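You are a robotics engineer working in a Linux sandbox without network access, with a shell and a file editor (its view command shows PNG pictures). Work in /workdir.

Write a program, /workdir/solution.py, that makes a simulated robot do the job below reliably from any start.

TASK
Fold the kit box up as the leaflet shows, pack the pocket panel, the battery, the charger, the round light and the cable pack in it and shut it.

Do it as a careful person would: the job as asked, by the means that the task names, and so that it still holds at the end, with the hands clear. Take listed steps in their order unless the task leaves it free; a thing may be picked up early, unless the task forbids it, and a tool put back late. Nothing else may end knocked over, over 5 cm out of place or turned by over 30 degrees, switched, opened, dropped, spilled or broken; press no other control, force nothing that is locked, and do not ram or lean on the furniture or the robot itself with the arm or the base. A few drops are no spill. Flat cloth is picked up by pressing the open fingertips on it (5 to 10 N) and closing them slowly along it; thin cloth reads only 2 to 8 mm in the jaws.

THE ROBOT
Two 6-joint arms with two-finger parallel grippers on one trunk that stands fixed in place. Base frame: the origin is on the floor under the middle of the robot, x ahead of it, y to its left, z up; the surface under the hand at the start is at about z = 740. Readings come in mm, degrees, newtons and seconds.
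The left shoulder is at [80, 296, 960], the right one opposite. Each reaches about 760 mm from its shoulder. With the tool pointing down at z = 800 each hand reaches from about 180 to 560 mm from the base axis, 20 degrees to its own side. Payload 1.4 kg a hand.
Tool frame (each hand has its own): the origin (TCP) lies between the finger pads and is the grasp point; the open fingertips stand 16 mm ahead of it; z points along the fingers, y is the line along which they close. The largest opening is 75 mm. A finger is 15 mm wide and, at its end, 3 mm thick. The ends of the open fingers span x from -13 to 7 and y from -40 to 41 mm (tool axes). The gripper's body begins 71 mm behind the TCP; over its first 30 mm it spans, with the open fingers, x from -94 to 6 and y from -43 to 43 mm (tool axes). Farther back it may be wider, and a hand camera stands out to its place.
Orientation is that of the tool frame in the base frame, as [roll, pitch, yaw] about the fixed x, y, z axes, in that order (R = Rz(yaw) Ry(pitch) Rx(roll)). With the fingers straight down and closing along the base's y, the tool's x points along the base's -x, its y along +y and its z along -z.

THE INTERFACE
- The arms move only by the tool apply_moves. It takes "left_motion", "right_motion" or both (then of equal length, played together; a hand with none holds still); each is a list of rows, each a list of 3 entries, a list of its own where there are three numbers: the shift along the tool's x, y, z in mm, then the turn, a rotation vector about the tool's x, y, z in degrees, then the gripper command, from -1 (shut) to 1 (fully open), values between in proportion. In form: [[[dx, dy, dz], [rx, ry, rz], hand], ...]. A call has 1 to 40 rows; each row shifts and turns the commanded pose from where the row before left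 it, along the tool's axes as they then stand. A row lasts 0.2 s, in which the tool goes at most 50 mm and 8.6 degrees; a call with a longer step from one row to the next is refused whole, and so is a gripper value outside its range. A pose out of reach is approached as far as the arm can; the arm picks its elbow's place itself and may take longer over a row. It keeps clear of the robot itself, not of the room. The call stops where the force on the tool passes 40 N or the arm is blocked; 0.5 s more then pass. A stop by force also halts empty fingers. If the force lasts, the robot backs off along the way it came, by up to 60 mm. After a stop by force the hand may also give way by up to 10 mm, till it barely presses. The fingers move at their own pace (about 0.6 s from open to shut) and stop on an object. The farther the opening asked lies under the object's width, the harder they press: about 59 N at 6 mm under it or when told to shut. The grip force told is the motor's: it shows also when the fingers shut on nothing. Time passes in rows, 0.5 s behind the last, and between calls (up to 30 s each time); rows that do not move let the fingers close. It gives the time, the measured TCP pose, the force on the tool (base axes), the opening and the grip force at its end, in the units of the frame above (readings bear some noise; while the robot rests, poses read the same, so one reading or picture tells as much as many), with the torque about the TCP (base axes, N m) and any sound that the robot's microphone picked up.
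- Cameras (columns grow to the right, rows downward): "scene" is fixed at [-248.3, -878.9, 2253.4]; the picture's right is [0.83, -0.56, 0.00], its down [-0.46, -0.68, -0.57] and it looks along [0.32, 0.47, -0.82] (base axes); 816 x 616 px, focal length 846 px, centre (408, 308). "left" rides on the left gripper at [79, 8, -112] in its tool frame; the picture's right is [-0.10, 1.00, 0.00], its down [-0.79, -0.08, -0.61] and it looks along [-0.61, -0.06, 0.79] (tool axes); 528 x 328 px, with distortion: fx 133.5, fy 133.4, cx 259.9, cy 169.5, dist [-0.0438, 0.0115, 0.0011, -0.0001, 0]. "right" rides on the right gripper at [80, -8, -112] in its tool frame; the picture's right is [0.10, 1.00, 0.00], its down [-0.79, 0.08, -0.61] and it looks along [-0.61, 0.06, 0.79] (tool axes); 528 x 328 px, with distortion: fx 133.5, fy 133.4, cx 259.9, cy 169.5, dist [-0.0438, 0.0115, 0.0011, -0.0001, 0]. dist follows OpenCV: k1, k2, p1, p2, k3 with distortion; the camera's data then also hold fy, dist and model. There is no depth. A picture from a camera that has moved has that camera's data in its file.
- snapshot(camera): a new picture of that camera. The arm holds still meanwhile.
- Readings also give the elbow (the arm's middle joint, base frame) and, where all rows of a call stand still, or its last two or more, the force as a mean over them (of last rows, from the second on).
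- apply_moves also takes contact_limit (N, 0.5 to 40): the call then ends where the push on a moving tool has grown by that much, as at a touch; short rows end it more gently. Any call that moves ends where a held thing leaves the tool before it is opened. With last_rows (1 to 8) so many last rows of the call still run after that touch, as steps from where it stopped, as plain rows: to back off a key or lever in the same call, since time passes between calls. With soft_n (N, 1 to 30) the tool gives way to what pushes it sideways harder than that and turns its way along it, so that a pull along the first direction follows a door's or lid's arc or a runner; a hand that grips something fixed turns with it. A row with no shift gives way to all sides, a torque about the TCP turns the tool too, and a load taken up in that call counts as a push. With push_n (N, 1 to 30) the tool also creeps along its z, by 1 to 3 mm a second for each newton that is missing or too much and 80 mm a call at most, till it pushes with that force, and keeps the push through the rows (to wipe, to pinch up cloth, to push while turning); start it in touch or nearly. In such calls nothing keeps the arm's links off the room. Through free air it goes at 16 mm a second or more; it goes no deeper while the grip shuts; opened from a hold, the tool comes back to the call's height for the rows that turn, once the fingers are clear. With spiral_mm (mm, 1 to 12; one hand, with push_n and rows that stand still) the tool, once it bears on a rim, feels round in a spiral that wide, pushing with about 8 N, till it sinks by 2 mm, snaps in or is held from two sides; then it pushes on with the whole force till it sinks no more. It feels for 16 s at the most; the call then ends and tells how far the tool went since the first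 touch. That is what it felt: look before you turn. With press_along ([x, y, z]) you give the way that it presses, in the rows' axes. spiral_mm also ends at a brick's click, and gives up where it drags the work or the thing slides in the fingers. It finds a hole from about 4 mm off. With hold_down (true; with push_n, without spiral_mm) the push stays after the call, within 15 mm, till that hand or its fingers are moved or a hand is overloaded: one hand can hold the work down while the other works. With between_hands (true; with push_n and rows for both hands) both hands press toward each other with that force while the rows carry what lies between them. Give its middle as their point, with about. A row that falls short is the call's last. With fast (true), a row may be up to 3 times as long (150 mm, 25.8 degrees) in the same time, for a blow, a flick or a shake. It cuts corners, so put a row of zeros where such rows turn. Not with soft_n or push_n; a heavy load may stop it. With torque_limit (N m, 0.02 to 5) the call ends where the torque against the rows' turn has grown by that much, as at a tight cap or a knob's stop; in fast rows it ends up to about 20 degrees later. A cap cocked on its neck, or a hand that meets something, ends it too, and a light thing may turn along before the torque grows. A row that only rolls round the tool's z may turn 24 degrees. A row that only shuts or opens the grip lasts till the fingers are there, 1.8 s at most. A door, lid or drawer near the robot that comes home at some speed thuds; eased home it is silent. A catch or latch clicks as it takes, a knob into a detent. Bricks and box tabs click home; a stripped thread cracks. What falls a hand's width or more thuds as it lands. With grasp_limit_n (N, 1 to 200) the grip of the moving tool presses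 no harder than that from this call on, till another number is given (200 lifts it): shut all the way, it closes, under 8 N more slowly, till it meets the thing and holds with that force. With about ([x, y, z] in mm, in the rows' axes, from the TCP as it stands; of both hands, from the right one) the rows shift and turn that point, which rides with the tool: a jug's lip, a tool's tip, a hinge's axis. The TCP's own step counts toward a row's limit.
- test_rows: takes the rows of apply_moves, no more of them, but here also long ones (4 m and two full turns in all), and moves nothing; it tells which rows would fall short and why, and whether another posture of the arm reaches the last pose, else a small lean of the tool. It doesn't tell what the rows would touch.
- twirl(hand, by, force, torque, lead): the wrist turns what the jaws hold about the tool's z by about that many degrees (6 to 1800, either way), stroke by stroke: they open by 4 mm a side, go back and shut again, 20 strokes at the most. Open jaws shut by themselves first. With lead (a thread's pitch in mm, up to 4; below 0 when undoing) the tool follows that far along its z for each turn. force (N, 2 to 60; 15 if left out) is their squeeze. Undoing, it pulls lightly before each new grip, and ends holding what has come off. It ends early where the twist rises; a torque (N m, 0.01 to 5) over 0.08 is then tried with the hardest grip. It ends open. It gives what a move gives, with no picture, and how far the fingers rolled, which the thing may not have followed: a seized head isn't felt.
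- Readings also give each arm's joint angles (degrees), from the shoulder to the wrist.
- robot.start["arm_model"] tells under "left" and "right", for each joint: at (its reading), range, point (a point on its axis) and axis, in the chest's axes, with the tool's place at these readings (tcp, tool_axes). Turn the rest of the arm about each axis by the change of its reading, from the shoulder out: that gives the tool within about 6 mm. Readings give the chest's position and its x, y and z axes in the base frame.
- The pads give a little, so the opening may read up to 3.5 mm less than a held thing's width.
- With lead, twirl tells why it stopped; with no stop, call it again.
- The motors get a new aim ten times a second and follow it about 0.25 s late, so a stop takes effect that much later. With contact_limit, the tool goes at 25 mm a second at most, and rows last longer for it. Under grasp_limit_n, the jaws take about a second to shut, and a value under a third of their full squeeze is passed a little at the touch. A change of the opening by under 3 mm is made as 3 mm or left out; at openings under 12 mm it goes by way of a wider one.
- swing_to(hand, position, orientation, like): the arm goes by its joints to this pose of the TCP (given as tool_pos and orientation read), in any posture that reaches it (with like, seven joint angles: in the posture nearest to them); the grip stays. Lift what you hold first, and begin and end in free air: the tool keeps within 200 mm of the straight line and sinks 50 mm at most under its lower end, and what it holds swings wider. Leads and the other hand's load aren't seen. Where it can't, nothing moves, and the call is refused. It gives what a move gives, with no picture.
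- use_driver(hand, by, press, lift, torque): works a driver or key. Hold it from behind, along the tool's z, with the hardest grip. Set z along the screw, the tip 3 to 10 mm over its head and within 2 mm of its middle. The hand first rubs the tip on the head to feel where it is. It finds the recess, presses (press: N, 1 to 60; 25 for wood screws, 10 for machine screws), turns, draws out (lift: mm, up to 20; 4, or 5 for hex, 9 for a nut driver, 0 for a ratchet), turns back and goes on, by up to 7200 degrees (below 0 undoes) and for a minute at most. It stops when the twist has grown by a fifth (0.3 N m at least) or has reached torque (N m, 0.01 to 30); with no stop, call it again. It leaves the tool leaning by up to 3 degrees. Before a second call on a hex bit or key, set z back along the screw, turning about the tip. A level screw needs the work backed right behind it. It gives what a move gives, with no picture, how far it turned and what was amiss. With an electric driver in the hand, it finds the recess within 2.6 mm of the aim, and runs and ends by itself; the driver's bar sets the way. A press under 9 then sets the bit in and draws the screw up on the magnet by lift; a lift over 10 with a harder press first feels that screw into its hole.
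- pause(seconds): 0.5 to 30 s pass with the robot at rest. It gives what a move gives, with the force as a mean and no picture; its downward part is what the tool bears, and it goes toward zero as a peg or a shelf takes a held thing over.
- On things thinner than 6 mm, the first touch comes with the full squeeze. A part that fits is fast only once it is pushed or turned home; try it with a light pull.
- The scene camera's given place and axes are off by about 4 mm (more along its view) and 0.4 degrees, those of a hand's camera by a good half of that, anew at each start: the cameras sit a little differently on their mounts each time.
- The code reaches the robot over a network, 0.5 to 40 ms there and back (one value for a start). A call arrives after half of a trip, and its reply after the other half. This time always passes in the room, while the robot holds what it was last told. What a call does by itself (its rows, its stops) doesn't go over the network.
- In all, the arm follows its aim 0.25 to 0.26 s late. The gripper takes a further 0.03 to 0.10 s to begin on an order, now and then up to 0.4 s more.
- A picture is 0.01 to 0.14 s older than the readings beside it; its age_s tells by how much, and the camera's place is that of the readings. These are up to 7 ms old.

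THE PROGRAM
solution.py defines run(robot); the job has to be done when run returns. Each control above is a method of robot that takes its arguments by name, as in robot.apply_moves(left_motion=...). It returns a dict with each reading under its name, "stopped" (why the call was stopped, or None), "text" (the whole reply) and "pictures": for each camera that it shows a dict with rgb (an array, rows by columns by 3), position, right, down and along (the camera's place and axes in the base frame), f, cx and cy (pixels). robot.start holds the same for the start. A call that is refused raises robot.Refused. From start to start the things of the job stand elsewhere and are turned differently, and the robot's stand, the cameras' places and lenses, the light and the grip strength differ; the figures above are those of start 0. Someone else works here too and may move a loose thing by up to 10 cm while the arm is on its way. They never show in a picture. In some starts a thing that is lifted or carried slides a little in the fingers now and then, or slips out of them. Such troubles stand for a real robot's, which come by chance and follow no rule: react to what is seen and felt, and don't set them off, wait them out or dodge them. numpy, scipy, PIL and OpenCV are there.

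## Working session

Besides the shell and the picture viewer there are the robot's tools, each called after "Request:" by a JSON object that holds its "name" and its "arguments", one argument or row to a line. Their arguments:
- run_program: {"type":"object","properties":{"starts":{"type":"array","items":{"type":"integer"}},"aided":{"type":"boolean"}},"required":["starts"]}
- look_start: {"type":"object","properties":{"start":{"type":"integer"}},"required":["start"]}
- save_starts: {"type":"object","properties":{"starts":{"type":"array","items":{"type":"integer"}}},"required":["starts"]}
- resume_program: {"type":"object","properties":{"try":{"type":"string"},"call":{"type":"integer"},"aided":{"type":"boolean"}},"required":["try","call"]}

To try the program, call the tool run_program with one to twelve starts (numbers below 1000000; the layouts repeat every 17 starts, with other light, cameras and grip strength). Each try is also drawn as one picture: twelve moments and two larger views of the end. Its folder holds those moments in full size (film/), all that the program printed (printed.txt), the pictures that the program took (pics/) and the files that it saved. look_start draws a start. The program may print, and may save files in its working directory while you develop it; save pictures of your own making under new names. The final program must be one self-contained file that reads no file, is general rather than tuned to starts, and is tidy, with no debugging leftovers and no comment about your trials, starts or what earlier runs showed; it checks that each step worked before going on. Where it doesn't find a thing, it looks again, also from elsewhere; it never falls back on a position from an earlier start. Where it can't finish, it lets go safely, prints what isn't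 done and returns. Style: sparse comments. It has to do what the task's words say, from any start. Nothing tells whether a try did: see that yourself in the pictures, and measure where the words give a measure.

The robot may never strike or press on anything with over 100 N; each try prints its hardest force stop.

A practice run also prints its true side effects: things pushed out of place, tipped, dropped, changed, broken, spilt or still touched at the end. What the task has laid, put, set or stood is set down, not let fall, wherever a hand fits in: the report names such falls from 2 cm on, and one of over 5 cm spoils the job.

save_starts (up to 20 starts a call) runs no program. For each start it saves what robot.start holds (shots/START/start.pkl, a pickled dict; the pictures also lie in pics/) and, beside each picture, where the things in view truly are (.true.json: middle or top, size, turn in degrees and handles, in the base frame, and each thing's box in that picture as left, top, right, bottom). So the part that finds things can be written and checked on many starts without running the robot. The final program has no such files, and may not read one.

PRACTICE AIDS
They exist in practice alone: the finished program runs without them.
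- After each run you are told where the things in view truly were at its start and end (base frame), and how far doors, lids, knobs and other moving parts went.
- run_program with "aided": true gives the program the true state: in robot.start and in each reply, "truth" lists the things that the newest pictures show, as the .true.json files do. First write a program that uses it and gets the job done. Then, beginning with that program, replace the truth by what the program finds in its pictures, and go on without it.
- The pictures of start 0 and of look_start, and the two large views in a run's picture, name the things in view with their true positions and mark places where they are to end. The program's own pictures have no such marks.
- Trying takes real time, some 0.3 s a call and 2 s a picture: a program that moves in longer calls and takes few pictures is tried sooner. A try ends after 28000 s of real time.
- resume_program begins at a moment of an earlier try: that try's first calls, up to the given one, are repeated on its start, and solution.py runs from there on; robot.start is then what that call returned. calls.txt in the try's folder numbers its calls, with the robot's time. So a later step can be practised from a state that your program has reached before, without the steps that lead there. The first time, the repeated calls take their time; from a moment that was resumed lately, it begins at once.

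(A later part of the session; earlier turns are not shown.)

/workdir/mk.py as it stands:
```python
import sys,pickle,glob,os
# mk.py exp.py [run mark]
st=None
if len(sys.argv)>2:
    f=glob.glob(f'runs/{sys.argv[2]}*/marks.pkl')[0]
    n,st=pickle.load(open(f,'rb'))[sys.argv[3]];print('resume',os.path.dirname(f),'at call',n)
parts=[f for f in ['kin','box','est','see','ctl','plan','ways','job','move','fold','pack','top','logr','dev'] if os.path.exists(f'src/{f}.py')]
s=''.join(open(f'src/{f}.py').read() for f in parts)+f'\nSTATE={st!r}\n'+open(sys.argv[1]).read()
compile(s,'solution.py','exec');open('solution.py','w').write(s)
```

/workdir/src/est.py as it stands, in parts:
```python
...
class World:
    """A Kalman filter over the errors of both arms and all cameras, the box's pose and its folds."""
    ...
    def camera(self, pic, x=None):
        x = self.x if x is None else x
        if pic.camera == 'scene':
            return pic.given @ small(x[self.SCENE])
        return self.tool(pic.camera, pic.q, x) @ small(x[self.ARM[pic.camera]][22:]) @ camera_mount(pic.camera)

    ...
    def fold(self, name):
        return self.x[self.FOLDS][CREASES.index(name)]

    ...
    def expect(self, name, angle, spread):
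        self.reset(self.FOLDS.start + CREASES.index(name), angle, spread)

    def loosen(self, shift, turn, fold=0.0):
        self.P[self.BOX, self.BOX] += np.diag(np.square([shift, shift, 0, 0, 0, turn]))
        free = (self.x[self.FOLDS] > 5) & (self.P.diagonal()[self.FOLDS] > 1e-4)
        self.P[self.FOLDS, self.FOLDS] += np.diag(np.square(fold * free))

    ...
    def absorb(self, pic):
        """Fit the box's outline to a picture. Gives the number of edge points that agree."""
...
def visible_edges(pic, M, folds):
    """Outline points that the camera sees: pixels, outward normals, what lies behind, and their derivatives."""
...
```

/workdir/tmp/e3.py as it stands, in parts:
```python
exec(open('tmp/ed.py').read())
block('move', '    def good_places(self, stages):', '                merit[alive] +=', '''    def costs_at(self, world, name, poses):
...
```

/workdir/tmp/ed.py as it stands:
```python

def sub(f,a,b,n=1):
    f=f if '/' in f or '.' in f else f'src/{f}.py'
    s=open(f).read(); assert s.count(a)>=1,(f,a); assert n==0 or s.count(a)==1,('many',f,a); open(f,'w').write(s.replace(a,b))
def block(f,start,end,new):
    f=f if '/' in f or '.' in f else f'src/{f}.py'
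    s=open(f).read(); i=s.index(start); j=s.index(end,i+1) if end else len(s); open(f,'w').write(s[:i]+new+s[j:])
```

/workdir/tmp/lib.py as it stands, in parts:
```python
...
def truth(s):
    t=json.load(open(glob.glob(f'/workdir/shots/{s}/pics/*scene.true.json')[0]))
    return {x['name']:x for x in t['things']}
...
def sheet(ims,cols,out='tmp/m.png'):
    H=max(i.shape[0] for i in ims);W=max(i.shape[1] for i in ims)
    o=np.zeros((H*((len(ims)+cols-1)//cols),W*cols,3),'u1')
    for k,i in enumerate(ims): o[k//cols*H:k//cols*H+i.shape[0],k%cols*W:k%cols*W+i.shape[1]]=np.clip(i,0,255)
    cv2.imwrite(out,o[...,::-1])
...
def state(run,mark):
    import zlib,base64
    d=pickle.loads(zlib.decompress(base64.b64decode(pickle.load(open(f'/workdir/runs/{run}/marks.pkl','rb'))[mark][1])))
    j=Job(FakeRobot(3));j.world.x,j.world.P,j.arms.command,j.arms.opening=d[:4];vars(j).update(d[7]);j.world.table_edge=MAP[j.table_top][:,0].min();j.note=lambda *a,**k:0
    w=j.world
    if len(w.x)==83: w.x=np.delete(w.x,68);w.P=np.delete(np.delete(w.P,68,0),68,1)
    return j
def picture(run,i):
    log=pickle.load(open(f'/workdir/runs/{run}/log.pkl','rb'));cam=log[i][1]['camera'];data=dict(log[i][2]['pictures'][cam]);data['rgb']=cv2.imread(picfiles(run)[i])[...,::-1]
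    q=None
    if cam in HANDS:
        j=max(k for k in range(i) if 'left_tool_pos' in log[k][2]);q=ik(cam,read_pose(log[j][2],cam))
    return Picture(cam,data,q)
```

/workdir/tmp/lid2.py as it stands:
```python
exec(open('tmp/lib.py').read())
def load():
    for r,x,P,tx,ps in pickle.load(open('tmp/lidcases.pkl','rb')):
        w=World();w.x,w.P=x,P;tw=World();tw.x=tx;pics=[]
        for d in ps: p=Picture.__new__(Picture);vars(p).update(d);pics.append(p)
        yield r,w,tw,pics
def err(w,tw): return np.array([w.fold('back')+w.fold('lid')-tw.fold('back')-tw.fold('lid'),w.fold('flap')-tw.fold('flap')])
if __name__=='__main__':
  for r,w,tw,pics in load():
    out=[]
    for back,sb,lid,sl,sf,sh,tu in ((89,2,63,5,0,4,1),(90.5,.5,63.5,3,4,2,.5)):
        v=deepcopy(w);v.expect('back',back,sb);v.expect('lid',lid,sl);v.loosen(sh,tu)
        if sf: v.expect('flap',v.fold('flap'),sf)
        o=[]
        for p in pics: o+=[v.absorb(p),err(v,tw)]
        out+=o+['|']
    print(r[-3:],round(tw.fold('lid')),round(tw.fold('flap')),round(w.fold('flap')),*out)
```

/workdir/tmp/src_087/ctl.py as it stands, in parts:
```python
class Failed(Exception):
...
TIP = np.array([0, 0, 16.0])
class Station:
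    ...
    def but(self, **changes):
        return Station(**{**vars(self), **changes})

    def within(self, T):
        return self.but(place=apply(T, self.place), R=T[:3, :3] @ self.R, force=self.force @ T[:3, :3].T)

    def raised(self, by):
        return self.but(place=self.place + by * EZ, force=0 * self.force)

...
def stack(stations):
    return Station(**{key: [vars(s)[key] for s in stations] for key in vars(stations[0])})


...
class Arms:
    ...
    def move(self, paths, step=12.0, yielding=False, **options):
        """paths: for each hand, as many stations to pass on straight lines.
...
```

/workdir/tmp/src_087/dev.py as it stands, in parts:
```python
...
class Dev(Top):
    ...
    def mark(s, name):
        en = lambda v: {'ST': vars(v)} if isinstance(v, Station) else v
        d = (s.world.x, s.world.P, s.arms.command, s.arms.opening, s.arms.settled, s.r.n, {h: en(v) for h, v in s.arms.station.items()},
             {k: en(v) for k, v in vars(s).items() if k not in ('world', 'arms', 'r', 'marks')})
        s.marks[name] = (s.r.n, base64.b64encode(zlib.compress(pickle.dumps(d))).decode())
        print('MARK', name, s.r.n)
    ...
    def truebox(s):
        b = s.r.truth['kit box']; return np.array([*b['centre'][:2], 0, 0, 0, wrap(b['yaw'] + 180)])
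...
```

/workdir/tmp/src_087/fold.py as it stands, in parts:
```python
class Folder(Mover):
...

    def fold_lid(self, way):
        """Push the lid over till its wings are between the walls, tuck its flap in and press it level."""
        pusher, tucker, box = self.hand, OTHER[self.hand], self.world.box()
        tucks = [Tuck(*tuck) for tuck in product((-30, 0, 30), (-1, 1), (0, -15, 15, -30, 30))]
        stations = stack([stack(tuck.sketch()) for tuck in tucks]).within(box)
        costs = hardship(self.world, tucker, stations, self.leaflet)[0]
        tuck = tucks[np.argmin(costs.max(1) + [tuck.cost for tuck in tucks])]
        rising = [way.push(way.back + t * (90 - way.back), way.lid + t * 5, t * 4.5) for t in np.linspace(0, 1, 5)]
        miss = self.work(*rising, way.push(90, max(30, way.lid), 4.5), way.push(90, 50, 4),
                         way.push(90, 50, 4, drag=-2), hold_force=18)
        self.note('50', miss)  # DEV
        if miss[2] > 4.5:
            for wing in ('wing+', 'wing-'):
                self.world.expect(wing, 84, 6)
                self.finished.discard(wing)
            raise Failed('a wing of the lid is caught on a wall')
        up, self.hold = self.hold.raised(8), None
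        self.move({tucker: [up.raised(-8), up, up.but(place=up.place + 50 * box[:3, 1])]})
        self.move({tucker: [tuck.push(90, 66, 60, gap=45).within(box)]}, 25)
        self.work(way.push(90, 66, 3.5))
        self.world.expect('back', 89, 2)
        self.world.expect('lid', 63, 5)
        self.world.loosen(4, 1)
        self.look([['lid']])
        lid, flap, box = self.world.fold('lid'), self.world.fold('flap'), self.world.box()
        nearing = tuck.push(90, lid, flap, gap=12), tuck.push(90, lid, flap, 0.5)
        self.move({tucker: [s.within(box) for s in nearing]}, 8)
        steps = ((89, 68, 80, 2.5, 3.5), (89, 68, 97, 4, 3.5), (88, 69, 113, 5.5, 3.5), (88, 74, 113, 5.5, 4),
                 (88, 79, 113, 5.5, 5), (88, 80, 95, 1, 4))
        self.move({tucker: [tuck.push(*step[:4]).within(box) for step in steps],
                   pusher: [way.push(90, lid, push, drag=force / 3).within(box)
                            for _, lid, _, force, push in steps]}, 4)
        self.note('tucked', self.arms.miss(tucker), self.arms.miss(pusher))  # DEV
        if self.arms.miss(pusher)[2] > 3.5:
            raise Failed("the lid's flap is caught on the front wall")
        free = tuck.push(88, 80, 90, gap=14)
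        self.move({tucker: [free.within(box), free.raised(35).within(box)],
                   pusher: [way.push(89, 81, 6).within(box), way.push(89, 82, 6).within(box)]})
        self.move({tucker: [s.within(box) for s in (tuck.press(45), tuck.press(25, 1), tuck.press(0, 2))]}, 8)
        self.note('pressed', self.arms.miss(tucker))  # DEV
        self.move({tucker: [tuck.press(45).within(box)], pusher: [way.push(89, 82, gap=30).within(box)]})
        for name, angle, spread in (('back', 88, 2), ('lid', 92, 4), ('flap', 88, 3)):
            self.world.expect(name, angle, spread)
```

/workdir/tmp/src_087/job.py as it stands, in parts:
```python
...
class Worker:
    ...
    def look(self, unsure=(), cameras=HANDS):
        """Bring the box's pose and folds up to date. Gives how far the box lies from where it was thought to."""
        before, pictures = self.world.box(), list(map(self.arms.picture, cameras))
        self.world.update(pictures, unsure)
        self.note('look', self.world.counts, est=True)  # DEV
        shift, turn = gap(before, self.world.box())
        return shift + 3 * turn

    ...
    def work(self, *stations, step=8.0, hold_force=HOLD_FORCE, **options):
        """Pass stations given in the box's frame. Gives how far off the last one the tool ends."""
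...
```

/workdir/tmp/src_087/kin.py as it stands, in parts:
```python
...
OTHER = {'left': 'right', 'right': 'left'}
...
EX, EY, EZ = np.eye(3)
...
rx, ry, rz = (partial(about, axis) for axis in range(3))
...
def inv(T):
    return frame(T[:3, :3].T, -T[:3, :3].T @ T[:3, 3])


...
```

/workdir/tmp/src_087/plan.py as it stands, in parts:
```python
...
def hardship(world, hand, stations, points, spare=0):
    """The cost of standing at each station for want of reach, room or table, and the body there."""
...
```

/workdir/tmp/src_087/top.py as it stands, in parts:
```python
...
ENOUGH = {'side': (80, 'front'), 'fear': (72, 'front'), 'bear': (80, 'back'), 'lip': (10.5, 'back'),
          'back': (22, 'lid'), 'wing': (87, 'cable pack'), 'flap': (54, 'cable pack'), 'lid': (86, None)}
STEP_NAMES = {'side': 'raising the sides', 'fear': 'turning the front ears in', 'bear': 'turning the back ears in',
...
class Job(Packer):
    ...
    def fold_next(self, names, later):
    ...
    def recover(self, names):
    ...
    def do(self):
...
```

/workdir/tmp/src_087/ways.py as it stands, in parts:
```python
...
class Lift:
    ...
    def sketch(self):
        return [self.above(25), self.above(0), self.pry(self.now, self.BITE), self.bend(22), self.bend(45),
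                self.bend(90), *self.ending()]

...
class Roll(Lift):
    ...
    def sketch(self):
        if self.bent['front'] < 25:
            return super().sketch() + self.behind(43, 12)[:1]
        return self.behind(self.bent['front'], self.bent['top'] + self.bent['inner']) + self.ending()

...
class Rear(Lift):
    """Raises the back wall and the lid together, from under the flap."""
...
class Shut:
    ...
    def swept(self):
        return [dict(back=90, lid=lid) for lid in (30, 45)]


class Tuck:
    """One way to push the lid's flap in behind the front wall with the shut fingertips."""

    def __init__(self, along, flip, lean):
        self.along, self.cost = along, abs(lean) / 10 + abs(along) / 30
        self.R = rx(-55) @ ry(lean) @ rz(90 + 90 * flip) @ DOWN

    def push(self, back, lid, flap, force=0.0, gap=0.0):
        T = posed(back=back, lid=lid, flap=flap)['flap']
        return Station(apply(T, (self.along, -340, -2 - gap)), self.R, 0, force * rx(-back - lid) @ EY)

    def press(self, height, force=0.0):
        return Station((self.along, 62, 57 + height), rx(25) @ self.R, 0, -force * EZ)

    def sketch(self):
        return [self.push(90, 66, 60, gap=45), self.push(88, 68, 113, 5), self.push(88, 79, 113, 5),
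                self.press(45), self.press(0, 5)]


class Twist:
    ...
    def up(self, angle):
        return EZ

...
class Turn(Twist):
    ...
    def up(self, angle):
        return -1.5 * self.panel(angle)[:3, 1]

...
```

```bash
cd /workdir; grep -h "PLAN lid" runs/07[79]_start*/out.txt runs/084_start*/out.txt | cut -c1-110; cat > tmp/lid3.py <<'EOF'
__name__='x';exec(open('tmp/lid2.py').read())
for r,w,tw,pics in load():
    out=[]
    for order in (1,-1):
      for off in (-5,-3.5,-2,2,4,6):
        v=deepcopy(w);v.expect('back',90.5,.5);v.expect('lid',tw.fold('lid')+off,3);v.loosen(2,.5);v.expect('flap',v.fold('flap'),4)
        for p in pics[::order]: v.absorb(p)
        out.append(round(err(v,tw)[0],1))
      out.append('|')
    print(r[-3:],round(tw.fold('lid')),*out)
EOF
python3 tmp/lid3.py
cat > tmp/e4.py <<'EOF'
exec(open('tmp/ed.py').read())
block('fold', '    def fold_lid(self, way):', None, '''    def fold_lid(self, way):
        """Push the lid over till its wings are between the walls, tuck its flap in and press it level."""
        pusher, tucker, box = self.hand, OTHER[self.hand], self.world.box()
        tucks = [Tuck(*tuck) for tuck in product((-30, 0, 30), (-1, 1), (0, -15, 15, -30, 30))]
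        stations = stack([stack(tuck.sketch()) for tuck in tucks]).within(box)
        costs = hardship(self.world, tucker, stations, self.leaflet)[0]
        tuck = tucks[np.argmin(costs.max(1) + [tuck.cost for tuck in tucks])]
        self.lower_lid(way, tuck)
        self.tuck_flap(way, tuck)
        box = self.world.box()
        self.move({tucker: [s.within(box) for s in (tuck.press(45), tuck.press(25, 1), tuck.press(0, 2))]}, 8)
        self.note('pressed', self.arms.miss(tucker))  # DEV
        self.move({tucker: [tuck.press(45).within(box)], pusher: [way.push(89, 82, gap=30).within(box)]})
        for name, angle, spread in (('back', 88, 2), ('lid', 92, 4), ('flap', 88, 3)):
            self.world.expect(name, angle, spread)

    def lower_lid(self, way, tuck):
        tucker, box = OTHER[self.hand], self.world.box()
        rising = [way.push(way.back + t * (90 - way.back), way.lid + t * 5, t * 4.5) for t in np.linspace(0, 1, 5)]
        miss = self.work(*rising, way.push(90, max(30, way.lid), 4.5), way.push(90, 50, 4),
                         way.push(90, 50, 4, drag=-2), hold_force=18)
        self.note('50', miss)  # DEV
        if miss[2] > 4.5:
            for wing in ('wing+', 'wing-'):
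                self.world.expect(wing, 84, 6)
                self.finished.discard(wing)
            raise Failed('a wing of the lid is caught on a wall')
        up, self.hold = self.hold.raised(8), None
        self.move({tucker: [up.raised(-8), up, up.but(place=up.place + 50 * box[:3, 1])]})
        self.move({tucker: [tuck.push(90, 66, 60, gap=45).within(box)]}, 25)
        self.work(way.push(90, 66, 3.5))
        for name, angle, spread in (('back', 90.5, 0.5), ('lid', 65, 3), ('flap', self.world.fold('flap'), 4)):
            self.world.expect(name, angle, spread)
        self.world.loosen(2, 0.5)
        self.look([['lid']])

    def tuck_flap(self, way, tuck):
        pusher, tucker, box = self.hand, OTHER[self.hand], self.world.box()
        back, lid, flap = map(self.world.fold, Rear.CHAIN)
        nearing = tuck.push(back, lid, flap, gap=12), tuck.push(back, lid, flap, 0.5)
        self.move({tucker: [s.within(box) for s in nearing]}, 8)
        steps = ((89, 68, 80, 2.5, 3.5), (89, 68, 97, 4, 3.5), (88, 69, 113, 5.5, 3.5), (88, 74, 113, 5.5, 4),
                 (88, 79, 113, 5.5, 5), (88, 80, 95, 1, 4))
        self.move({tucker: [tuck.push(*step[:4]).within(box) for step in steps],
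                   pusher: [way.push(90, lid, push, drag=force / 3).within(box)
                            for _, lid, _, force, push in steps]}, 4)
        self.note('tucked', self.arms.miss(tucker), self.arms.miss(pusher))  # DEV
        if self.arms.miss(pusher)[2] > 3.5:
            raise Failed("the lid's flap is caught on the front wall")
        free = tuck.push(88, 80, 90, gap=14)
        self.move({tucker: [free.within(box), free.raised(35).within(box)],
                   pusher: [way.push(89, 81, 6).within(box), way.push(89, 82, 6).within(box)]})
''')
sub('ways', '''fingertips."""

    def __init__(self, along, flip, lean):''', '''fingertips."""
    RADIUS = 22.3

    def __init__(self, along, flip, lean):''')
sub('ways', "(self.along, -340, -2 - gap)), self.R, 0, force * rx(-back - lid) @ EY)", "(self.along, -317.7 - self.RADIUS, -2 - gap)), self.R, 0, force * rx(-back - lid) @ EY)")
sub('ways', "for lid in (30, 45)]", "for lid in (30, 40, 49)]")
EOF
python3 tmp/e4.py
cat > exp/tuck1.py <<'EOF'
def tuck_flap(d, way, tuck):
    d.mark('tuck')
    pusher, tucker = d.hand, OTHER[d.hand]
    T = lambda n: d.r.truth['kit box ' + n]['now']
    for r, top, F in ((22, 113, 5.5), (14, 113, 5.5), (30, 113, 4), (30, 113, 5.5), (30, 125, 4), (22, 125, 5.5), (22, 113, 5.5)):
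        box, b0 = d.world.box(), d.truebox()
        Tuck.RADIUS = r
        back, lid, flap = T('back wall'), T('lid'), T('lid flap')
        d.move({tucker: [s.within(box) for s in (tuck.push(back, lid, flap, gap=12), tuck.push(back, lid, flap, 0.5))]}, 8)
        out = [(back, lid, flap)]
        for step in ((89, 68, 80, .45 * F), (89, 68, 97, .73 * F), (88, 69, top, F)):
            d.move({tucker: [tuck.push(*step).within(box)], pusher: [way.push(90, step[1], 3.5, drag=step[3] / 3).within(box)]}, 4)
            out.append((T('back wall'), T('lid'), T('lid flap')))
        print('T', r, top, F, *out, 'miss', d.arms.miss(tucker) @ box[:3, :3], 'F', d.arms.force(tucker) @ box[:3, :3], d.arms.force(pusher) @ box[:3, :3], 'slid', (d.truebox() - b0)[[0, 1, 5]])
        d.move({tucker: [tuck.push(90, 66, 70, 0).within(box), tuck.push(90, 66, 60, gap=45).within(box)], pusher: [way.push(90, 66, 3.5).within(box)] * 2}, 8)
        d.world.x[World.BOX] += d.truebox() - b0
    raise SystemError
Dev.tuck_flap = tuck_flap
def main(d):
    d.do()
EOF
python3 mk.py exp/tuck1.py 084_start134 "cable pack"
```

```text
PLAN lid left 30 flip 1 lean 15 cost 2.2 [ 1.5  0.7 15.  30.  89. ]
PLAN lid right 0 flip -1 lean 0 cost 0.8 [  0.    0.2  15.  -30.   89. ]
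PLAN lid right -30 flip -1 lean -15 cost 2.4 [  1.5   0.9  15.  -30.   89. ]
PLAN lid right -30 flip -1 lean -15 cost 1.8 [  1.5   0.3  15.  -30.   89. ]
PLAN lid right -30 flip -1 lean 0 cost 0.4 [  0.    0.4  15.  -30.   89. ]
PLAN lid right 30 flip -1 lean -15 cost 2.5 [ 1.5  1.  30.  30.  89. ]
PLAN lid right -30 flip -1 lean -15 cost 1.7 [  1.5   0.2  15.  -30.   89. ]
PLAN lid right -30 flip -1 lean 0 cost 0.3 [  0.    0.3  15.  -30.   89. ]
PLAN lid right -30 flip -1 lean -15 cost 1.6 [  1.5   0.1  15.  -30.   89. ]
PLAN lid right -30 flip -1 lean 0 cost 0.2 [  0.    0.2  15.  -30.   89. ]
PLAN lid right -30 flip -1 lean 0 cost 0.4 [  0.1   0.3  15.  -30.   89. ]
PLAN lid right 30 flip -1 lean -15 cost 2.6 [ 1.5  1.1 30.  30.  87.5]
PLAN lid right -30 flip -1 lean -15 cost 2.0 [  1.5   0.5  15.  -30.   87.5]
PLAN lid right -30 flip -1 lean -15 cost 2.7 [  2.1   0.6  15.  -30.   87.5]
PLAN lid right 30 flip -1 lean -15 cost 2.5 [ 1.5  1.  30.  30.  87.5]
PLAN lid right -30 flip -1 lean -15 cost 2.3 [  1.5   0.8  15.  -30.   87.5]
PLAN lid right -30 flip -1 lean 0 cost 0.1 [  0.    0.1  15.  -30.   87.5]
PLAN lid right -30 flip -1 lean 0 cost 0.8 [  0.2   0.6  15.  -30.   87.5]
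108 64 -0.1 -0.1 -0.1 -0.1 -0.1 -0.0 | -0.1 -0.1 -2.1 0.0 0.0 0.0 |
t78 60 0.1 0.1 0.1 0.1 4.0 4.5 | -0.1 -0.1 -0.0 -0.0 -0.0 0.0 |
t82 66 -3.8 -3.7 0.4 0.5 0.5 0.5 | 0.1 0.1 0.1 0.2 0.2 0.2 |
t85 64 -2.6 -2.6 -2.6 -0.1 -0.0 2.3 | -0.1 -0.1 -0.0 -0.0 -0.0 -0.0 |
120 63 -1.2 -1.2 -1.2 -0.1 3.4 3.7 | 0.1 0.1 0.1 0.3 0.2 0.5 |
121 62 -0.2 -0.2 -0.2 -0.1 2.5 -0.1 | -0.0 -0.0 0.1 -0.1 0.1 0.1 |
122 65 -4.0 -4.0 0.0 0.1 0.1 0.2 | 0.0 0.0 0.1 0.1 0.1 0.1 |
124 62 0.1 0.1 0.1 0.1 3.7 4.4 | 0.1 0.1 0.1 0.1 0.1 0.1 |
127 63 -1.5 -1.4 -1.4 0.0 0.1 1.3 | 0.1 0.1 0.2 0.2 0.2 0.2 |
128 64 -2.0 -2.0 -2.1 0.5 0.3 0.5 | 0.1 0.1 0.1 0.1 0.1 0.1 |
130 66 -3.8 -3.8 0.4 0.5 0.5 3.1 | 0.3 0.4 0.4 0.4 0.5 0.5 |
131 64 -2.3 -2.3 -2.3 -0.1 -0.1 0.1 | -0.1 -0.1 -0.1 -0.0 -0.0 5.6 |
132 65 -2.7 -2.7 -2.4 0.2 0.0 0.0 | -0.1 -0.0 0.0 -0.1 -0.0 -0.0 |
134 66 -3.5 -3.4 0.1 0.2 0.2 5.3 | 0.1 0.1 0.1 0.2 0.2 0.2 |
135 61 -0.6 -0.6 -0.6 -0.6 -0.4 5.5 | -0.5 -0.5 -0.5 -0.5 -0.5 -0.4 |
resume runs/084_start134 at call 299
```

```bash
cd /workdir; python3 - <<'EOF'
exec(open('tmp/ed.py').read())
sub('fold', "self.look([['lid']])", "self.look([['lid']], (self.hand, tucker))")
sub('fold', "('lid', 65, 3)", "('lid', 64, 3)")
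EOF
python3 mk.py exp/tuck1.py 084_start134 "cable pack"
```

```text
resume runs/084_start134 at call 299
```

Request:
{"name": "resume_program", "arguments": {
  "try": "084_start134",
  "call": 299,
  "aided": true
}}

```text
start 134: the program ran to its end; ended at 922 s after 45 calls; force stops 0; side effects: kb box lid is still touched; picture: runs/090_start134/film.png
truly, at the start (base frame, mm): kit box middle [354.0, 116.0, 741.0], turned -160.0 degrees; pocket panel middle [488.0, -419.0, 748.0], turned -6.0 degrees; kit box inside top [354.0, 114.0, 743.0], turned -160.0 degrees; battery middle [263.0, -311.0, 749.0], turned -91.0 degrees; charger middle [535.0, 372.0, 749.0], turned 143.0 degrees; round light middle [242.0, 524.0, 749.0], turned -114.0 degrees; cable pack middle [245.0, 368.0, 749.0], turned -149.0 degrees; kit box wall top middle [303.0, 255.0, 741.0], turned to -0.0 degrees (shut 90.0, open 0.0); kit box inner wall middle [293.0, 283.0, 741.0], turned to -0.0 degrees (shut 90.0, open 0.0); kit box front wall middle [313.0, 227.0, 741.0], turned to -0.0 degrees (shut 90.0, open 0.0); kit box right front ear middle [193.0, 183.0, 741.0], turned to -0.0 degrees (shut 90.0, open 0.0); kit box left front ear middle [434.0, 270.0, 741.0], turned to -0.0 degrees (shut 90.0, open 0.0); kit box right side middle [233.0, 72.0, 741.0], turned to 0.0 degrees (shut 90.0, open 0.0); kit box left side middle [474.0, 160.0, 741.0], turned to 0.0 degrees (shut 90.0, open 0.0); kit box right lid wing middle [323.0, -145.0, 741.0], turned to 0.0 degrees (shut 90.0, open 0.0); kit box lid flap middle [470.0, -203.0, 741.0], turned to 0.0 degrees (shut 90.0, open 0.0)
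truly, at the end (base frame, mm): kit box middle [374.0, -14.0, 741.0], turned -163.0 degrees; charger middle [418.0, 35.0, 752.0], turned 17.0 degrees; round light middle [309.0, 7.0, 752.0], turned -109.0 degrees; cable pack middle [365.0, 19.0, 752.0], turned -163.0 degrees; kit box lid middle [377.0, -25.0, 819.0], turned to 77.0 degrees (shut 90.0, open 0.0); kit box back wall middle [400.0, -104.0, 768.0], turned to 86.6 degrees (shut 90.0, open 0.0); kit box lid flap middle [349.0, 67.0, 826.0], turned to 67.3 degrees (shut 90.0, open 0.0); kit box right back ear middle [329.0, -120.0, 768.0], turned to 89.4 degrees (shut 90.0, open 0.0); kit box right lid wing middle [282.0, -44.0, 800.0], turned to 92.3 degrees (shut 90.0, open 0.0); kit box wall top middle [348.0, 70.0, 795.0], turned to 85.3 degrees (shut 90.0, open 0.0); kit box right side middle [276.0, -43.0, 768.0], turned to 89.6 degrees (shut 90.0, open 0.0); kit box left side middle [471.0, 15.0, 768.0], turned to 89.0 degrees (shut 90.0, open 0.0); kit box front wall middle [347.0, 74.0, 768.0], turned to 89.5 degrees (shut 90.0, open 0.0); kit box inner wall middle [349.0, 67.0, 769.0], turned to 93.9 degrees (shut 90.0, open 0.0); kit box right front ear middle [279.0, 50.0, 768.0], turned to 89.6 degrees (shut 90.0, open 0.0); leaflet middle [696.0, 153.0, 873.0], turned -87.0 degrees
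truly, parts that move: kit box wall top turns from 90 (shut) to 0 (open) degrees: -0 at the start, -0.2 to 97.2 on the way, 85.3 at the end; kit box inner wall turns from 90 (shut) to 0 (open) degrees: -0 at the start, -0 to 109.7 on the way, 93.9 at the end; kit box front wall turns from 90 (shut) to 0 (open) degrees: -0 at the start, -0.7 to 90.6 on the way, 89.5 at the end; kit box right front ear turns from 90 (shut) to 0 (open) degrees: -0 at the start, -14.2 to 148.6 on the way, 89.6 at the end; kit box left front ear turns from 90 (shut) to 0 (open) degrees: -0 at the start, -28.2 to 149.8 on the way, 89.6 at the end; kit box right side turns from 90 (shut) to 0 (open) degrees: 0 at the start, 0 to 147.4 on the way, 89.6 at the end; kit box left side turns from 90 (shut) to 0 (open) degrees: 0 at the start, 0 to 147 on the way, 89 at the end; kit box right lid wing turns from 90 (shut) to 0 (open) degrees: 0 at the start, 0 to 156.4 on the way, 92.3 at the end
```

```bash
cd /workdir; sed -E 's/(front|top|inner|side.|fear.|bear.|wing.)=[0-9~-]+ ?//g' runs/090_start134/out.txt | cut -c1-230 | head -20
```

```text
MARK cal 299
PLAN lid right 0 flip -1 lean -15 cost 2.9 [ 1.5  1.4 30.   0.  87.5]
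849s look [116, 0] #302 b366,8,16 BW=37 FW=90 iw=94 lbe=93 lfe=90 llw=92 ls=89 l=8 rbe=95 rfe=90 rlw=93 rs=90 wt=85 | est [363.8   9.1  16.3] back=35~0 lid=10~0 flap=68~1 
852s hold [ 2.  -3.4  1.4] #303 b366,8,16 lfe=91 F [-0.5  0.9  0.6] w0
858s 50 [-0.6  1.2 -0.6] #304 b366,8,16 BW=91 l=50 lf=67 F [-3.4 -1.3  4. ] w0
863s look [177, 178] #309 b366,8,16 lfe=90 l=66 | est [364.6   8.7  16.4] back=90~0 lid=66~0 flap=68~2 
MARK tuck 309
T 22 113 5.5 (90.6, 65.9, 67.1) (90.6, 67.6, 70.6) (89.5, 69.3, 87.7) (86.0, 73.6, 100.7) miss [ 0.   1.3 -2.3] F [-0.4  5.1  0.9] [-0.7 -4.3  1.9] slid [0. 0. 0.]
T 14 113 5.5 (89.2, 68.5, 67.4) (90.5, 68.0, 67.3) (87.3, 72.4, 67.6) (85.7, 74.8, 74.9) miss [ 1.  -0.  -1.1] F [-0.9  8.2  3.9] [-2.5 -4.2  2.4] slid [ 1. -2.  0.]
T 30 113 4 (88.9, 70.9, 67.3) (88.2, 71.0, 70.1) (86.4, 73.4, 85.3) (85.7, 74.4, 106.3) miss [ 0.7  0.9 -3.4] F [-1.5  4.9  1.8] [ 1.  -2.8  3.6] slid [0. 0. 0.]
T 30 113 5.5 (86.7, 74.0, 67.3) (87.2, 72.6, 67.3) (85.9, 74.7, 83.1) (85.8, 74.9, 107.5) miss [-0.2  1.  -2.8] F [0.7 4.7 2.4] [-1.1 -3.2  2.1] slid [0. 0. 0.]
T 30 125 4 (86.8, 74.3, 67.3) (87.4, 74.0, 67.3) (85.9, 75.9, 75.3) (86.1, 77.2, 106.9) miss [ 1.3  2.8 -5.1] F [-0.2  5.3  2.2] [-1.3 -2.   1.8] slid [ 2. -6.  0.]
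T 22 125 5.5 (89.3, 73.6, 67.3) (88.6, 73.4, 67.3) (86.1, 76.3, 67.3) (86.2, 78.2, 71.4) miss [ 1.1  2.  -5. ] F [-0.   8.1  2.8] [-1.  -2.6  1.9] slid [ 2. -9.  1.]
T 22 113 5.5 (89.2, 74.5, 67.3) (86.3, 76.7, 67.3) (86.0, 76.3, 67.3) (86.1, 77.6, 68.6) miss [ 4.1 -0.5 -1.4] F [-0.5  3.7  1.6] [ 0.7 -2.   3.1] slid [ 3. -5.  0.]
Traceback (most recent call last):
  File "solution.py", line 2261, in run
    try: main(d)
         ~~~~^^^
  File "solution.py", line 2286, in main
    d.do()
```

```bash
cd /workdir; cat > tmp/e5.py <<'EOF'
exec(open('tmp/ed.py').read())
block('fold', '    def tuck_flap(self, way, tuck):', None, '''    def tuck_flap(self, way, tuck):
        """Bend the flap under the lid, lower both till the flap is behind the front wall, and let it spring out."""
        pusher, tucker, box = self.hand, OTHER[self.hand], self.world.box()
        seen = list(map(self.world.fold, Rear.CHAIN))
        lag = np.clip(66 - seen[1], -2, 6)
        self.move({tucker: [s.within(box) for s in (tuck.push(*seen, gap=12), tuck.push(*seen, 0.5))]}, 8)
        bending = [tuck.push(*step) for step in tuck.STEPS] + [tuck.push(87, 82, 96, 1).but(point=TIP - 6 * tuck.R[2])]
        lowering = [way.push(90, back + lid + lag - 89, 4, drag=force / 2.5) for back, lid, _, force in tuck.STEPS]
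        lowering.append(way.push(90, 80 + lag, 4.5))
        self.move({tucker: [s.within(box) for s in bending], pusher: [s.within(box) for s in lowering]}, 4)
        self.note('tucked', self.arms.miss(tucker), self.arms.miss(pusher))  # DEV
        if self.arms.miss(pusher)[2] > 3.5:
            raise Failed("the lid's flap is caught on the front wall")
        free = tuck.push(88, 78, 90, gap=14)
        self.move({tucker: [free.within(box), free.raised(35).within(box)],
                   pusher: [way.push(89, lid + lag, 6).within(box) for lid in (81, 82)]})
''')
sub('ways', '''    RADIUS = 22.3
''', '''    # The angles of back wall, lid and flap, and the force on the flap.
    STEPS = (89.5, 68, 80, 2), (87.5, 70, 97, 3.4), (86, 72, 113, 4.7), (86, 77, 113, 4.7), (86, 81.5, 113, 4.7)
''')
sub('ways', "-317.7 - self.RADIUS, -2 - gap)), self.R", "-347.5, -2 - gap)), self.R")
EOF
python3 tmp/e5.py
cat > exp/tuck2.py <<'EOF'
OFF = np.array([0, 3, 7.])
_push = Tuck.push
def push(s, *a, **k):
    st = _push(s, *a, **k); return st.but(place=st.place + OFF)
Tuck.push = push
def main(d):
    d.fold_next(['lid'], [])
EOF
python3 mk.py exp/tuck2.py 084_start134 "cable pack"; cat > sl.sh <<'EOF'
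sed -n '/PLAN lid/,$p' $(ls -d runs/$1*)/out.txt | sed -E 's/(front|top|inner|side.|fear.|bear.|wing.)=[0-9~-]+ ?//g' | cut -c1-190 | tail -n +${2:-5}
EOF
```

```text
resume runs/084_start134 at call 299
```

Request:
{"name": "resume_program", "arguments": {
  "try": "084_start134",
  "call": 299,
  "aided": true
}}

```text
start 134: the program ran to its end; ended at 886 s after 22 calls; force stops 0; side effects: none; picture: runs/091_start134/film.png
truly, at the start (base frame, mm): kit box middle [354.0, 116.0, 741.0], turned -160.0 degrees; pocket panel middle [488.0, -419.0, 748.0], turned -6.0 degrees; kit box inside top [354.0, 114.0, 743.0], turned -160.0 degrees; battery middle [263.0, -311.0, 749.0], turned -91.0 degrees; charger middle [535.0, 372.0, 749.0], turned 143.0 degrees; round light middle [242.0, 524.0, 749.0], turned -114.0 degrees; cable pack middle [245.0, 368.0, 749.0], turned -149.0 degrees; kit box wall top middle [303.0, 255.0, 741.0], turned to -0.0 degrees (shut 90.0, open 0.0); kit box inner wall middle [293.0, 283.0, 741.0], turned to -0.0 degrees (shut 90.0, open 0.0); kit box front wall middle [313.0, 227.0, 741.0], turned to -0.0 degrees (shut 90.0, open 0.0); kit box right front ear middle [193.0, 183.0, 741.0], turned to -0.0 degrees (shut 90.0, open 0.0); kit box left front ear middle [434.0, 270.0, 741.0], turned to -0.0 degrees (shut 90.0, open 0.0); kit box right side middle [233.0, 72.0, 741.0], turned to 0.0 degrees (shut 90.0, open 0.0); kit box left side middle [474.0, 160.0, 741.0], turned to 0.0 degrees (shut 90.0, open 0.0); kit box right lid wing middle [323.0, -145.0, 741.0], turned to 0.0 degrees (shut 90.0, open 0.0); kit box lid flap middle [470.0, -203.0, 741.0], turned to 0.0 degrees (shut 90.0, open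 0.0)
truly, at the end (base frame, mm): kit box inside top [367.0, 5.0, 743.0], turned -164.0 degrees; kit box wall top middle [342.0, 91.0, 795.0], turned to 85.3 degrees (shut 90.0, open 0.0); kit box right back ear middle [322.0, -99.0, 768.0], turned to 89.5 degrees (shut 90.0, open 0.0); kit box front wall middle [342.0, 94.0, 768.0], turned to 89.5 degrees (shut 90.0, open 0.0); kit box inner wall middle [344.0, 88.0, 769.0], turned to 93.9 degrees (shut 90.0, open 0.0); kit box lid flap middle [345.0, 83.0, 771.0], turned to 86.9 degrees (shut 90.0, open 0.0); kit box back wall middle [392.0, -83.0, 768.0], turned to 87.7 degrees (shut 90.0, open 0.0); kit box right lid wing middle [275.0, -24.0, 773.0], turned to 92.2 degrees (shut 90.0, open 0.0); kit box right side middle [269.0, -22.0, 768.0], turned to 89.7 degrees (shut 90.0, open 0.0); kit box lid middle [369.0, -1.0, 794.0], turned to 92.8 degrees (shut 90.0, open 0.0); kit box left side middle [465.0, 34.0, 768.0], turned to 89.4 degrees (shut 90.0, open 0.0)
truly, parts that move: kit box wall top turns from 90 (shut) to 0 (open) degrees: -0 at the start, -0 to 85.4 on the way, 85.3 at the end; kit box inner wall turns from 90 (shut) to 0 (open) degrees: -0 at the start, -0 to 93.9 on the way, 93.9 at the end; kit box front wall turns from 90 (shut) to 0 (open) degrees: -0 at the start, -0 to 90.5 on the way, 89.5 at the end; kit box right front ear turns from 90 (shut) to 0 (open) degrees: -0 at the start, -0 to 89.6 on the way, 89.6 at the end; kit box left front ear turns from 90 (shut) to 0 (open) degrees: -0 at the start, -0 to -0 on the way, -0 at the end; kit box right side turns from 90 (shut) to 0 (open) degrees: 0 at the start, 0 to 89.7 on the way, 89.7 at the end; kit box left side turns from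 90 (shut) to 0 (open) degrees: 0 at the start, 0 to 89.4 on the way, 89.4 at the end; kit box right lid wing turns from 90 (shut) to 0 (open) degrees: 0 at the start, 0 to 92.8 on the way, 92.2 at the end
```

```bash
cd /workdir; sh sl.sh 091; sed -i 's/^OFF = .*/OFF = np.array([0, -2, -7.])/' exp/tuck2.py; python3 mk.py exp/tuck2.py 084_start134 "cable pack"
```

```text
864s look [169, 167] #309 b366,8,16 l=66 | est [364.4   8.4  16.4] back=90~0 lid=66~0 flap=68~2 
872s tucked [ 1.4 -2.7  1.1] [-1.9  1.6  0.4] #311 b367,6,16 BW=87 l=83 lf=92 rbe=89 rfe=90 F [-1.6 -1.3  3.5] w0
877s pressed [ 0.1  1.6 -1.1] #313 b367,6,16 l=93 lf=87 F [ 0.4 -0.4  1.4] w0
879s look [228, 188] #317 b367,6,16  | est [364.2   5.   16.1] back=88~1 lid=88~1 flap=88~3 
886s look [220, 152, 300] #321 b367,6,16  | est [366.3   7.8  16.2] back=85~0 lid=89~0 flap=88~4 
MARK lid 321
real 52 cpu 14 MB 138
resume runs/084_start134 at call 299
```

Request:
{"name": "resume_program", "arguments": {
  "try": "084_start134",
  "call": 299,
  "aided": true
}}

```text
start 134: the program ran to its end; ended at 886 s after 22 calls; force stops 0; side effects: none; picture: runs/092_start134/film.png
truly, at the start (base frame, mm): kit box middle [354.0, 116.0, 741.0], turned -160.0 degrees; pocket panel middle [488.0, -419.0, 748.0], turned -6.0 degrees; kit box inside top [354.0, 114.0, 743.0], turned -160.0 degrees; battery middle [263.0, -311.0, 749.0], turned -91.0 degrees; charger middle [535.0, 372.0, 749.0], turned 143.0 degrees; round light middle [242.0, 524.0, 749.0], turned -114.0 degrees; cable pack middle [245.0, 368.0, 749.0], turned -149.0 degrees; kit box wall top middle [303.0, 255.0, 741.0], turned to -0.0 degrees (shut 90.0, open 0.0); kit box inner wall middle [293.0, 283.0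, 741.0], turned to -0.0 degrees (shut 90.0, open 0.0); kit box front wall middle [313.0, 227.0, 741.0], turned to -0.0 degrees (shut 90.0, open 0.0); kit box right front ear middle [193.0, 183.0, 741.0], turned to -0.0 degrees (shut 90.0, open 0.0); kit box left front ear middle [434.0, 270.0, 741.0], turned to -0.0 degrees (shut 90.0, open 0.0); kit box right side middle [233.0, 72.0, 741.0], turned to 0.0 degrees (shut 90.0, open 0.0); kit box left side middle [474.0, 160.0, 741.0], turned to 0.0 degrees (shut 90.0, open 0.0); kit box right lid wing middle [323.0, -145.0, 741.0], turned to 0.0 degrees (shut 90.0, open 0.0); kit box lid flap middle [470.0, -203.0, 741.0], turned to 0.0 degrees (shut 90.0, open 0.0)
truly, at the end (base frame, mm): kit box inside top [367.0, 6.0, 743.0], turned -164.0 degrees; kit box wall top middle [342.0, 93.0, 795.0], turned to 85.4 degrees (shut 90.0, open 0.0); kit box right back ear middle [321.0, -97.0, 768.0], turned to 89.5 degrees (shut 90.0, open 0.0); kit box front wall middle [341.0, 96.0, 768.0], turned to 89.5 degrees (shut 90.0, open 0.0); kit box inner wall middle [343.0, 89.0, 769.0], turned to 93.8 degrees (shut 90.0, open 0.0); kit box lid flap middle [344.0, 85.0, 771.0], turned to 87.1 degrees (shut 90.0, open 0.0); kit box back wall middle [392.0, -81.0, 768.0], turned to 87.6 degrees (shut 90.0, open 0.0); kit box right lid wing middle [275.0, -23.0, 773.0], turned to 92.6 degrees (shut 90.0, open 0.0); kit box right side middle [269.0, -20.0, 768.0], turned to 89.7 degrees (shut 90.0, open 0.0); kit box lid middle [368.0, 1.0, 794.0], turned to 92.7 degrees (shut 90.0, open 0.0); kit box left side middle [464.0, 36.0, 768.0], turned to 89.3 degrees (shut 90.0, open 0.0)
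truly, parts that move: kit box wall top turns from 90 (shut) to 0 (open) degrees: -0 at the start, -0 to 85.4 on the way, 85.4 at the end; kit box inner wall turns from 90 (shut) to 0 (open) degrees: -0 at the start, -0 to 93.8 on the way, 93.8 at the end; kit box front wall turns from 90 (shut) to 0 (open) degrees: -0 at the start, -0 to 90.5 on the way, 89.5 at the end; kit box right front ear turns from 90 (shut) to 0 (open) degrees: -0 at the start, -0 to 89.6 on the way, 89.6 at the end; kit box left front ear turns from 90 (shut) to 0 (open) degrees: -0 at the start, -0 to -0 on the way, -0 at the end; kit box right side turns from 90 (shut) to 0 (open) degrees: 0 at the start, 0 to 89.7 on the way, 89.7 at the end; kit box left side turns from 90 (shut) to 0 (open) degrees: 0 at the start, 0 to 89.3 on the way, 89.3 at the end; kit box right lid wing turns from 90 (shut) to 0 (open) degrees: 0 at the start, 0 to 92.8 on the way, 92.6 at the end
```

```bash
cd /workdir; sh sl.sh 092
```

```text
863s look [171, 167] #309 b366,8,16 l=66 | est [364.3   8.9  16.4] back=90~0 lid=66~0 flap=68~4 
872s tucked [ 1.8  0.1 -2.1] [-2.6  1.6  0.7] #311 b366,8,16 BW=88 l=81 lf=99 rfe=90 F [-1.  -2.1  5.3] w0
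876s pressed [-0.1  1.1 -0.6] #313 b366,8,16 l=93 lf=87 rbe=90 F [ 0.5 -0.5  1.4] w0
regain [228, 211] [203, 232] [365.   8.  16.] [('lid', 122)]
879s look [228, 211] #317 b366,8,16  | est [365.3   7.8  16.4] back=88~0 lid=88~0 flap=88~3 
886s look [201, 156, 300] #321 b366,8,16  | est [365.9   9.3  16.2] back=85~0 lid=89~0 flap=88~4 
MARK lid 321
real 59 cpu 13 MB 136
```

```bash
cd /workdir; for r in runs/07[79]_start* runs/084_start*; do grep " look " $r/out.txt | tail -1 | grep -oE "back=[0-9]+|lid=[0-9]+" | tr '\n' ' '; echo -n "| "; done; cat > tmp/fin.py <<'EOF'
exec(open('tmp/lib.py').read())
run='092_start134';j=state(run,'lid');w=j.world;log=pickle.load(open(f'runs/{run}/log.pkl','rb'));ims=[]
n=len(log)
for v in (0,1):
  if v: w.expect('back',87.6,1);w.expect('lid',92.7,1)
  for i in (n-3,n-2,n-1):
    p=picture(run,i);u,nn,behind,J,own=visible_edges(p,inv(w.camera(p))@w.box(),w.x[World.FOLDS])
    if not v: globals()['c%d'%i]=u.mean(0)
    c=globals()['c%d'%i];k=3
    A=np.array([[k,0,260-k*c[0]],[0,k,220-k*c[1]]]);im=cv2.warpAffine(p.rgb,A,(520,440))*1.3
    for q,b in zip(u,behind): cv2.circle(im,tuple(np.round(A@[*q,1]).astype(int).tolist()),1,(0,255,0) if b<0 else (255,0,0),-1)
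    ims.append(im)
sheet(ims,3)
EOF
python3 tmp/fin.py
```

```text
back=88 lid=93 | back=86 lid=91 | back=87 lid=90 | back=87 lid=89 | back=85 lid=92 | back=87 lid=88 | back=86 lid=91 | back=89 lid=87 | back=88 lid=92 | back=89 lid=89 | back=87 lid=89 | back=88 lid=89 | back=86 lid=90 | back=87 lid=88 | back=85 lid=89 | back=86 lid=90 | 
```

View /workdir/tmp/m.png

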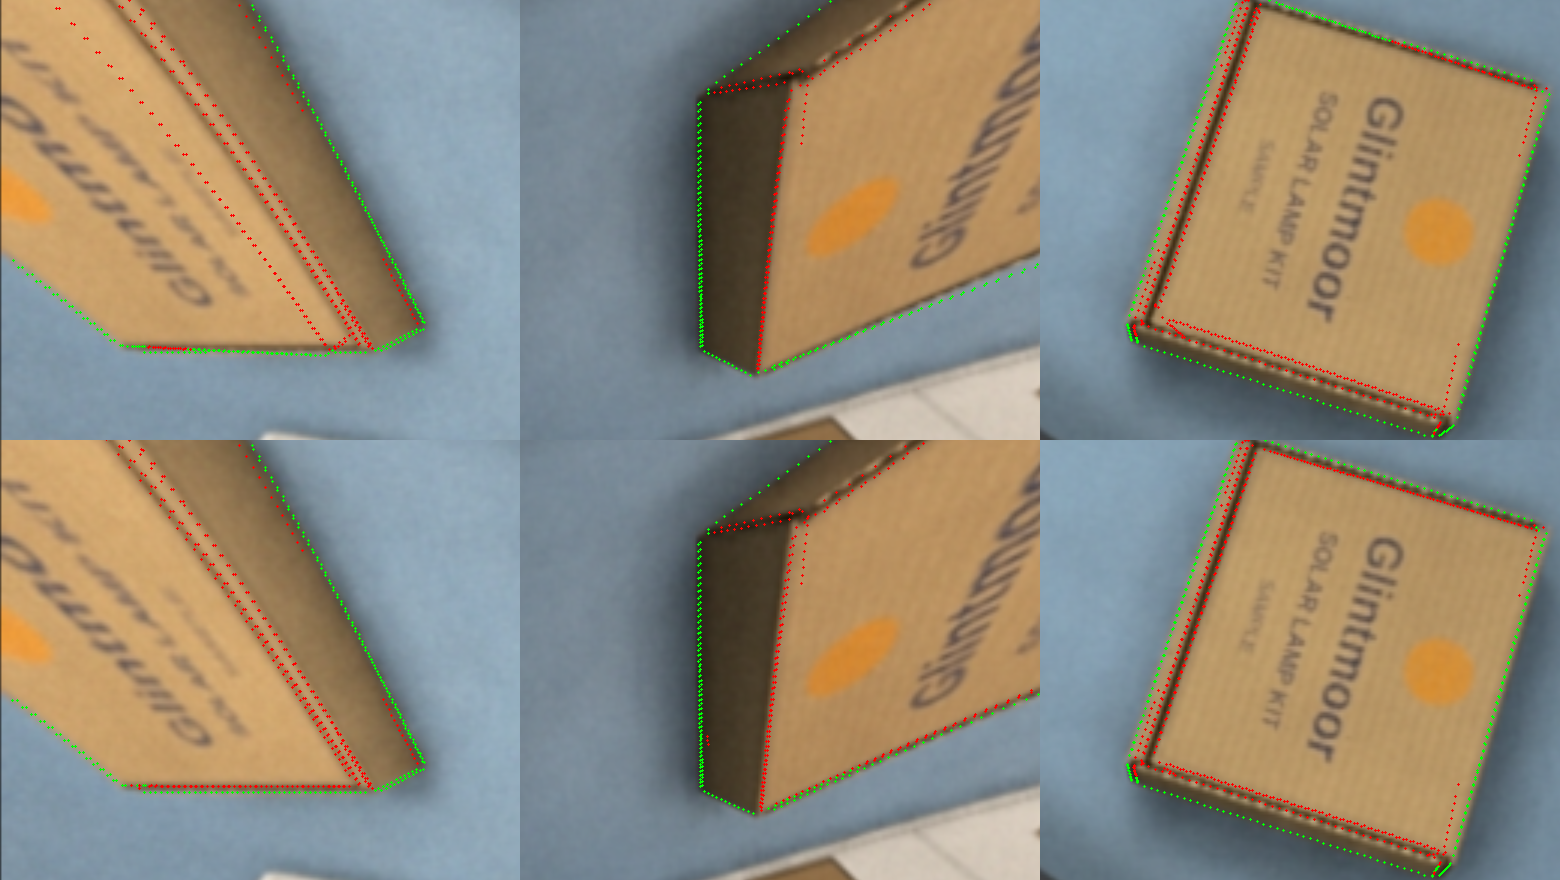

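```bash
cd /workdir; python3 - <<'EOF'
exec(open('tmp/ed.py').read())
sub('ways', "for lid in (30, 40, 49)]", "for lid in (30, 40, max(49, self.lid + 8))]")
sub('fold', "('lid', 92, 4), ('flap', 88, 3)", "('lid', 92, 4), ('flap', 78, 10)")
sub('fold', '''        self.move({tucker: [tuck.press(45).within(box)], pusher''', '''        if self.arms.miss(tucker)[2] > 5:
            raise Failed('the lid does not go down')
        self.move({tucker: [tuck.press(45).within(box)], pusher''')
sub('top', "'lid': (86, None)", "'lid': (84, None)")
EOF
cat > exp/tuck3.py <<'EOF'
OFF = np.array([0, 5, 15.])
_push = Tuck.push
def push(s, *a, **k):
    st = _push(s, *a, **k); return st.but(place=st.place + OFF)
Tuck.push = push
def main(d):
    d.fold_next(['lid'], [])
    OFF[:] = 0, 9, 4
    try: d.fold_next(['lid'], [])
    except Failed as e: print(e); d.recover(['lid'])
    OFF[:] = 0
    d.do()
EOF
python3 mk.py exp/tuck3.py 084_start134 "cable pack"
```

```text
resume runs/084_start134 at call 299
```

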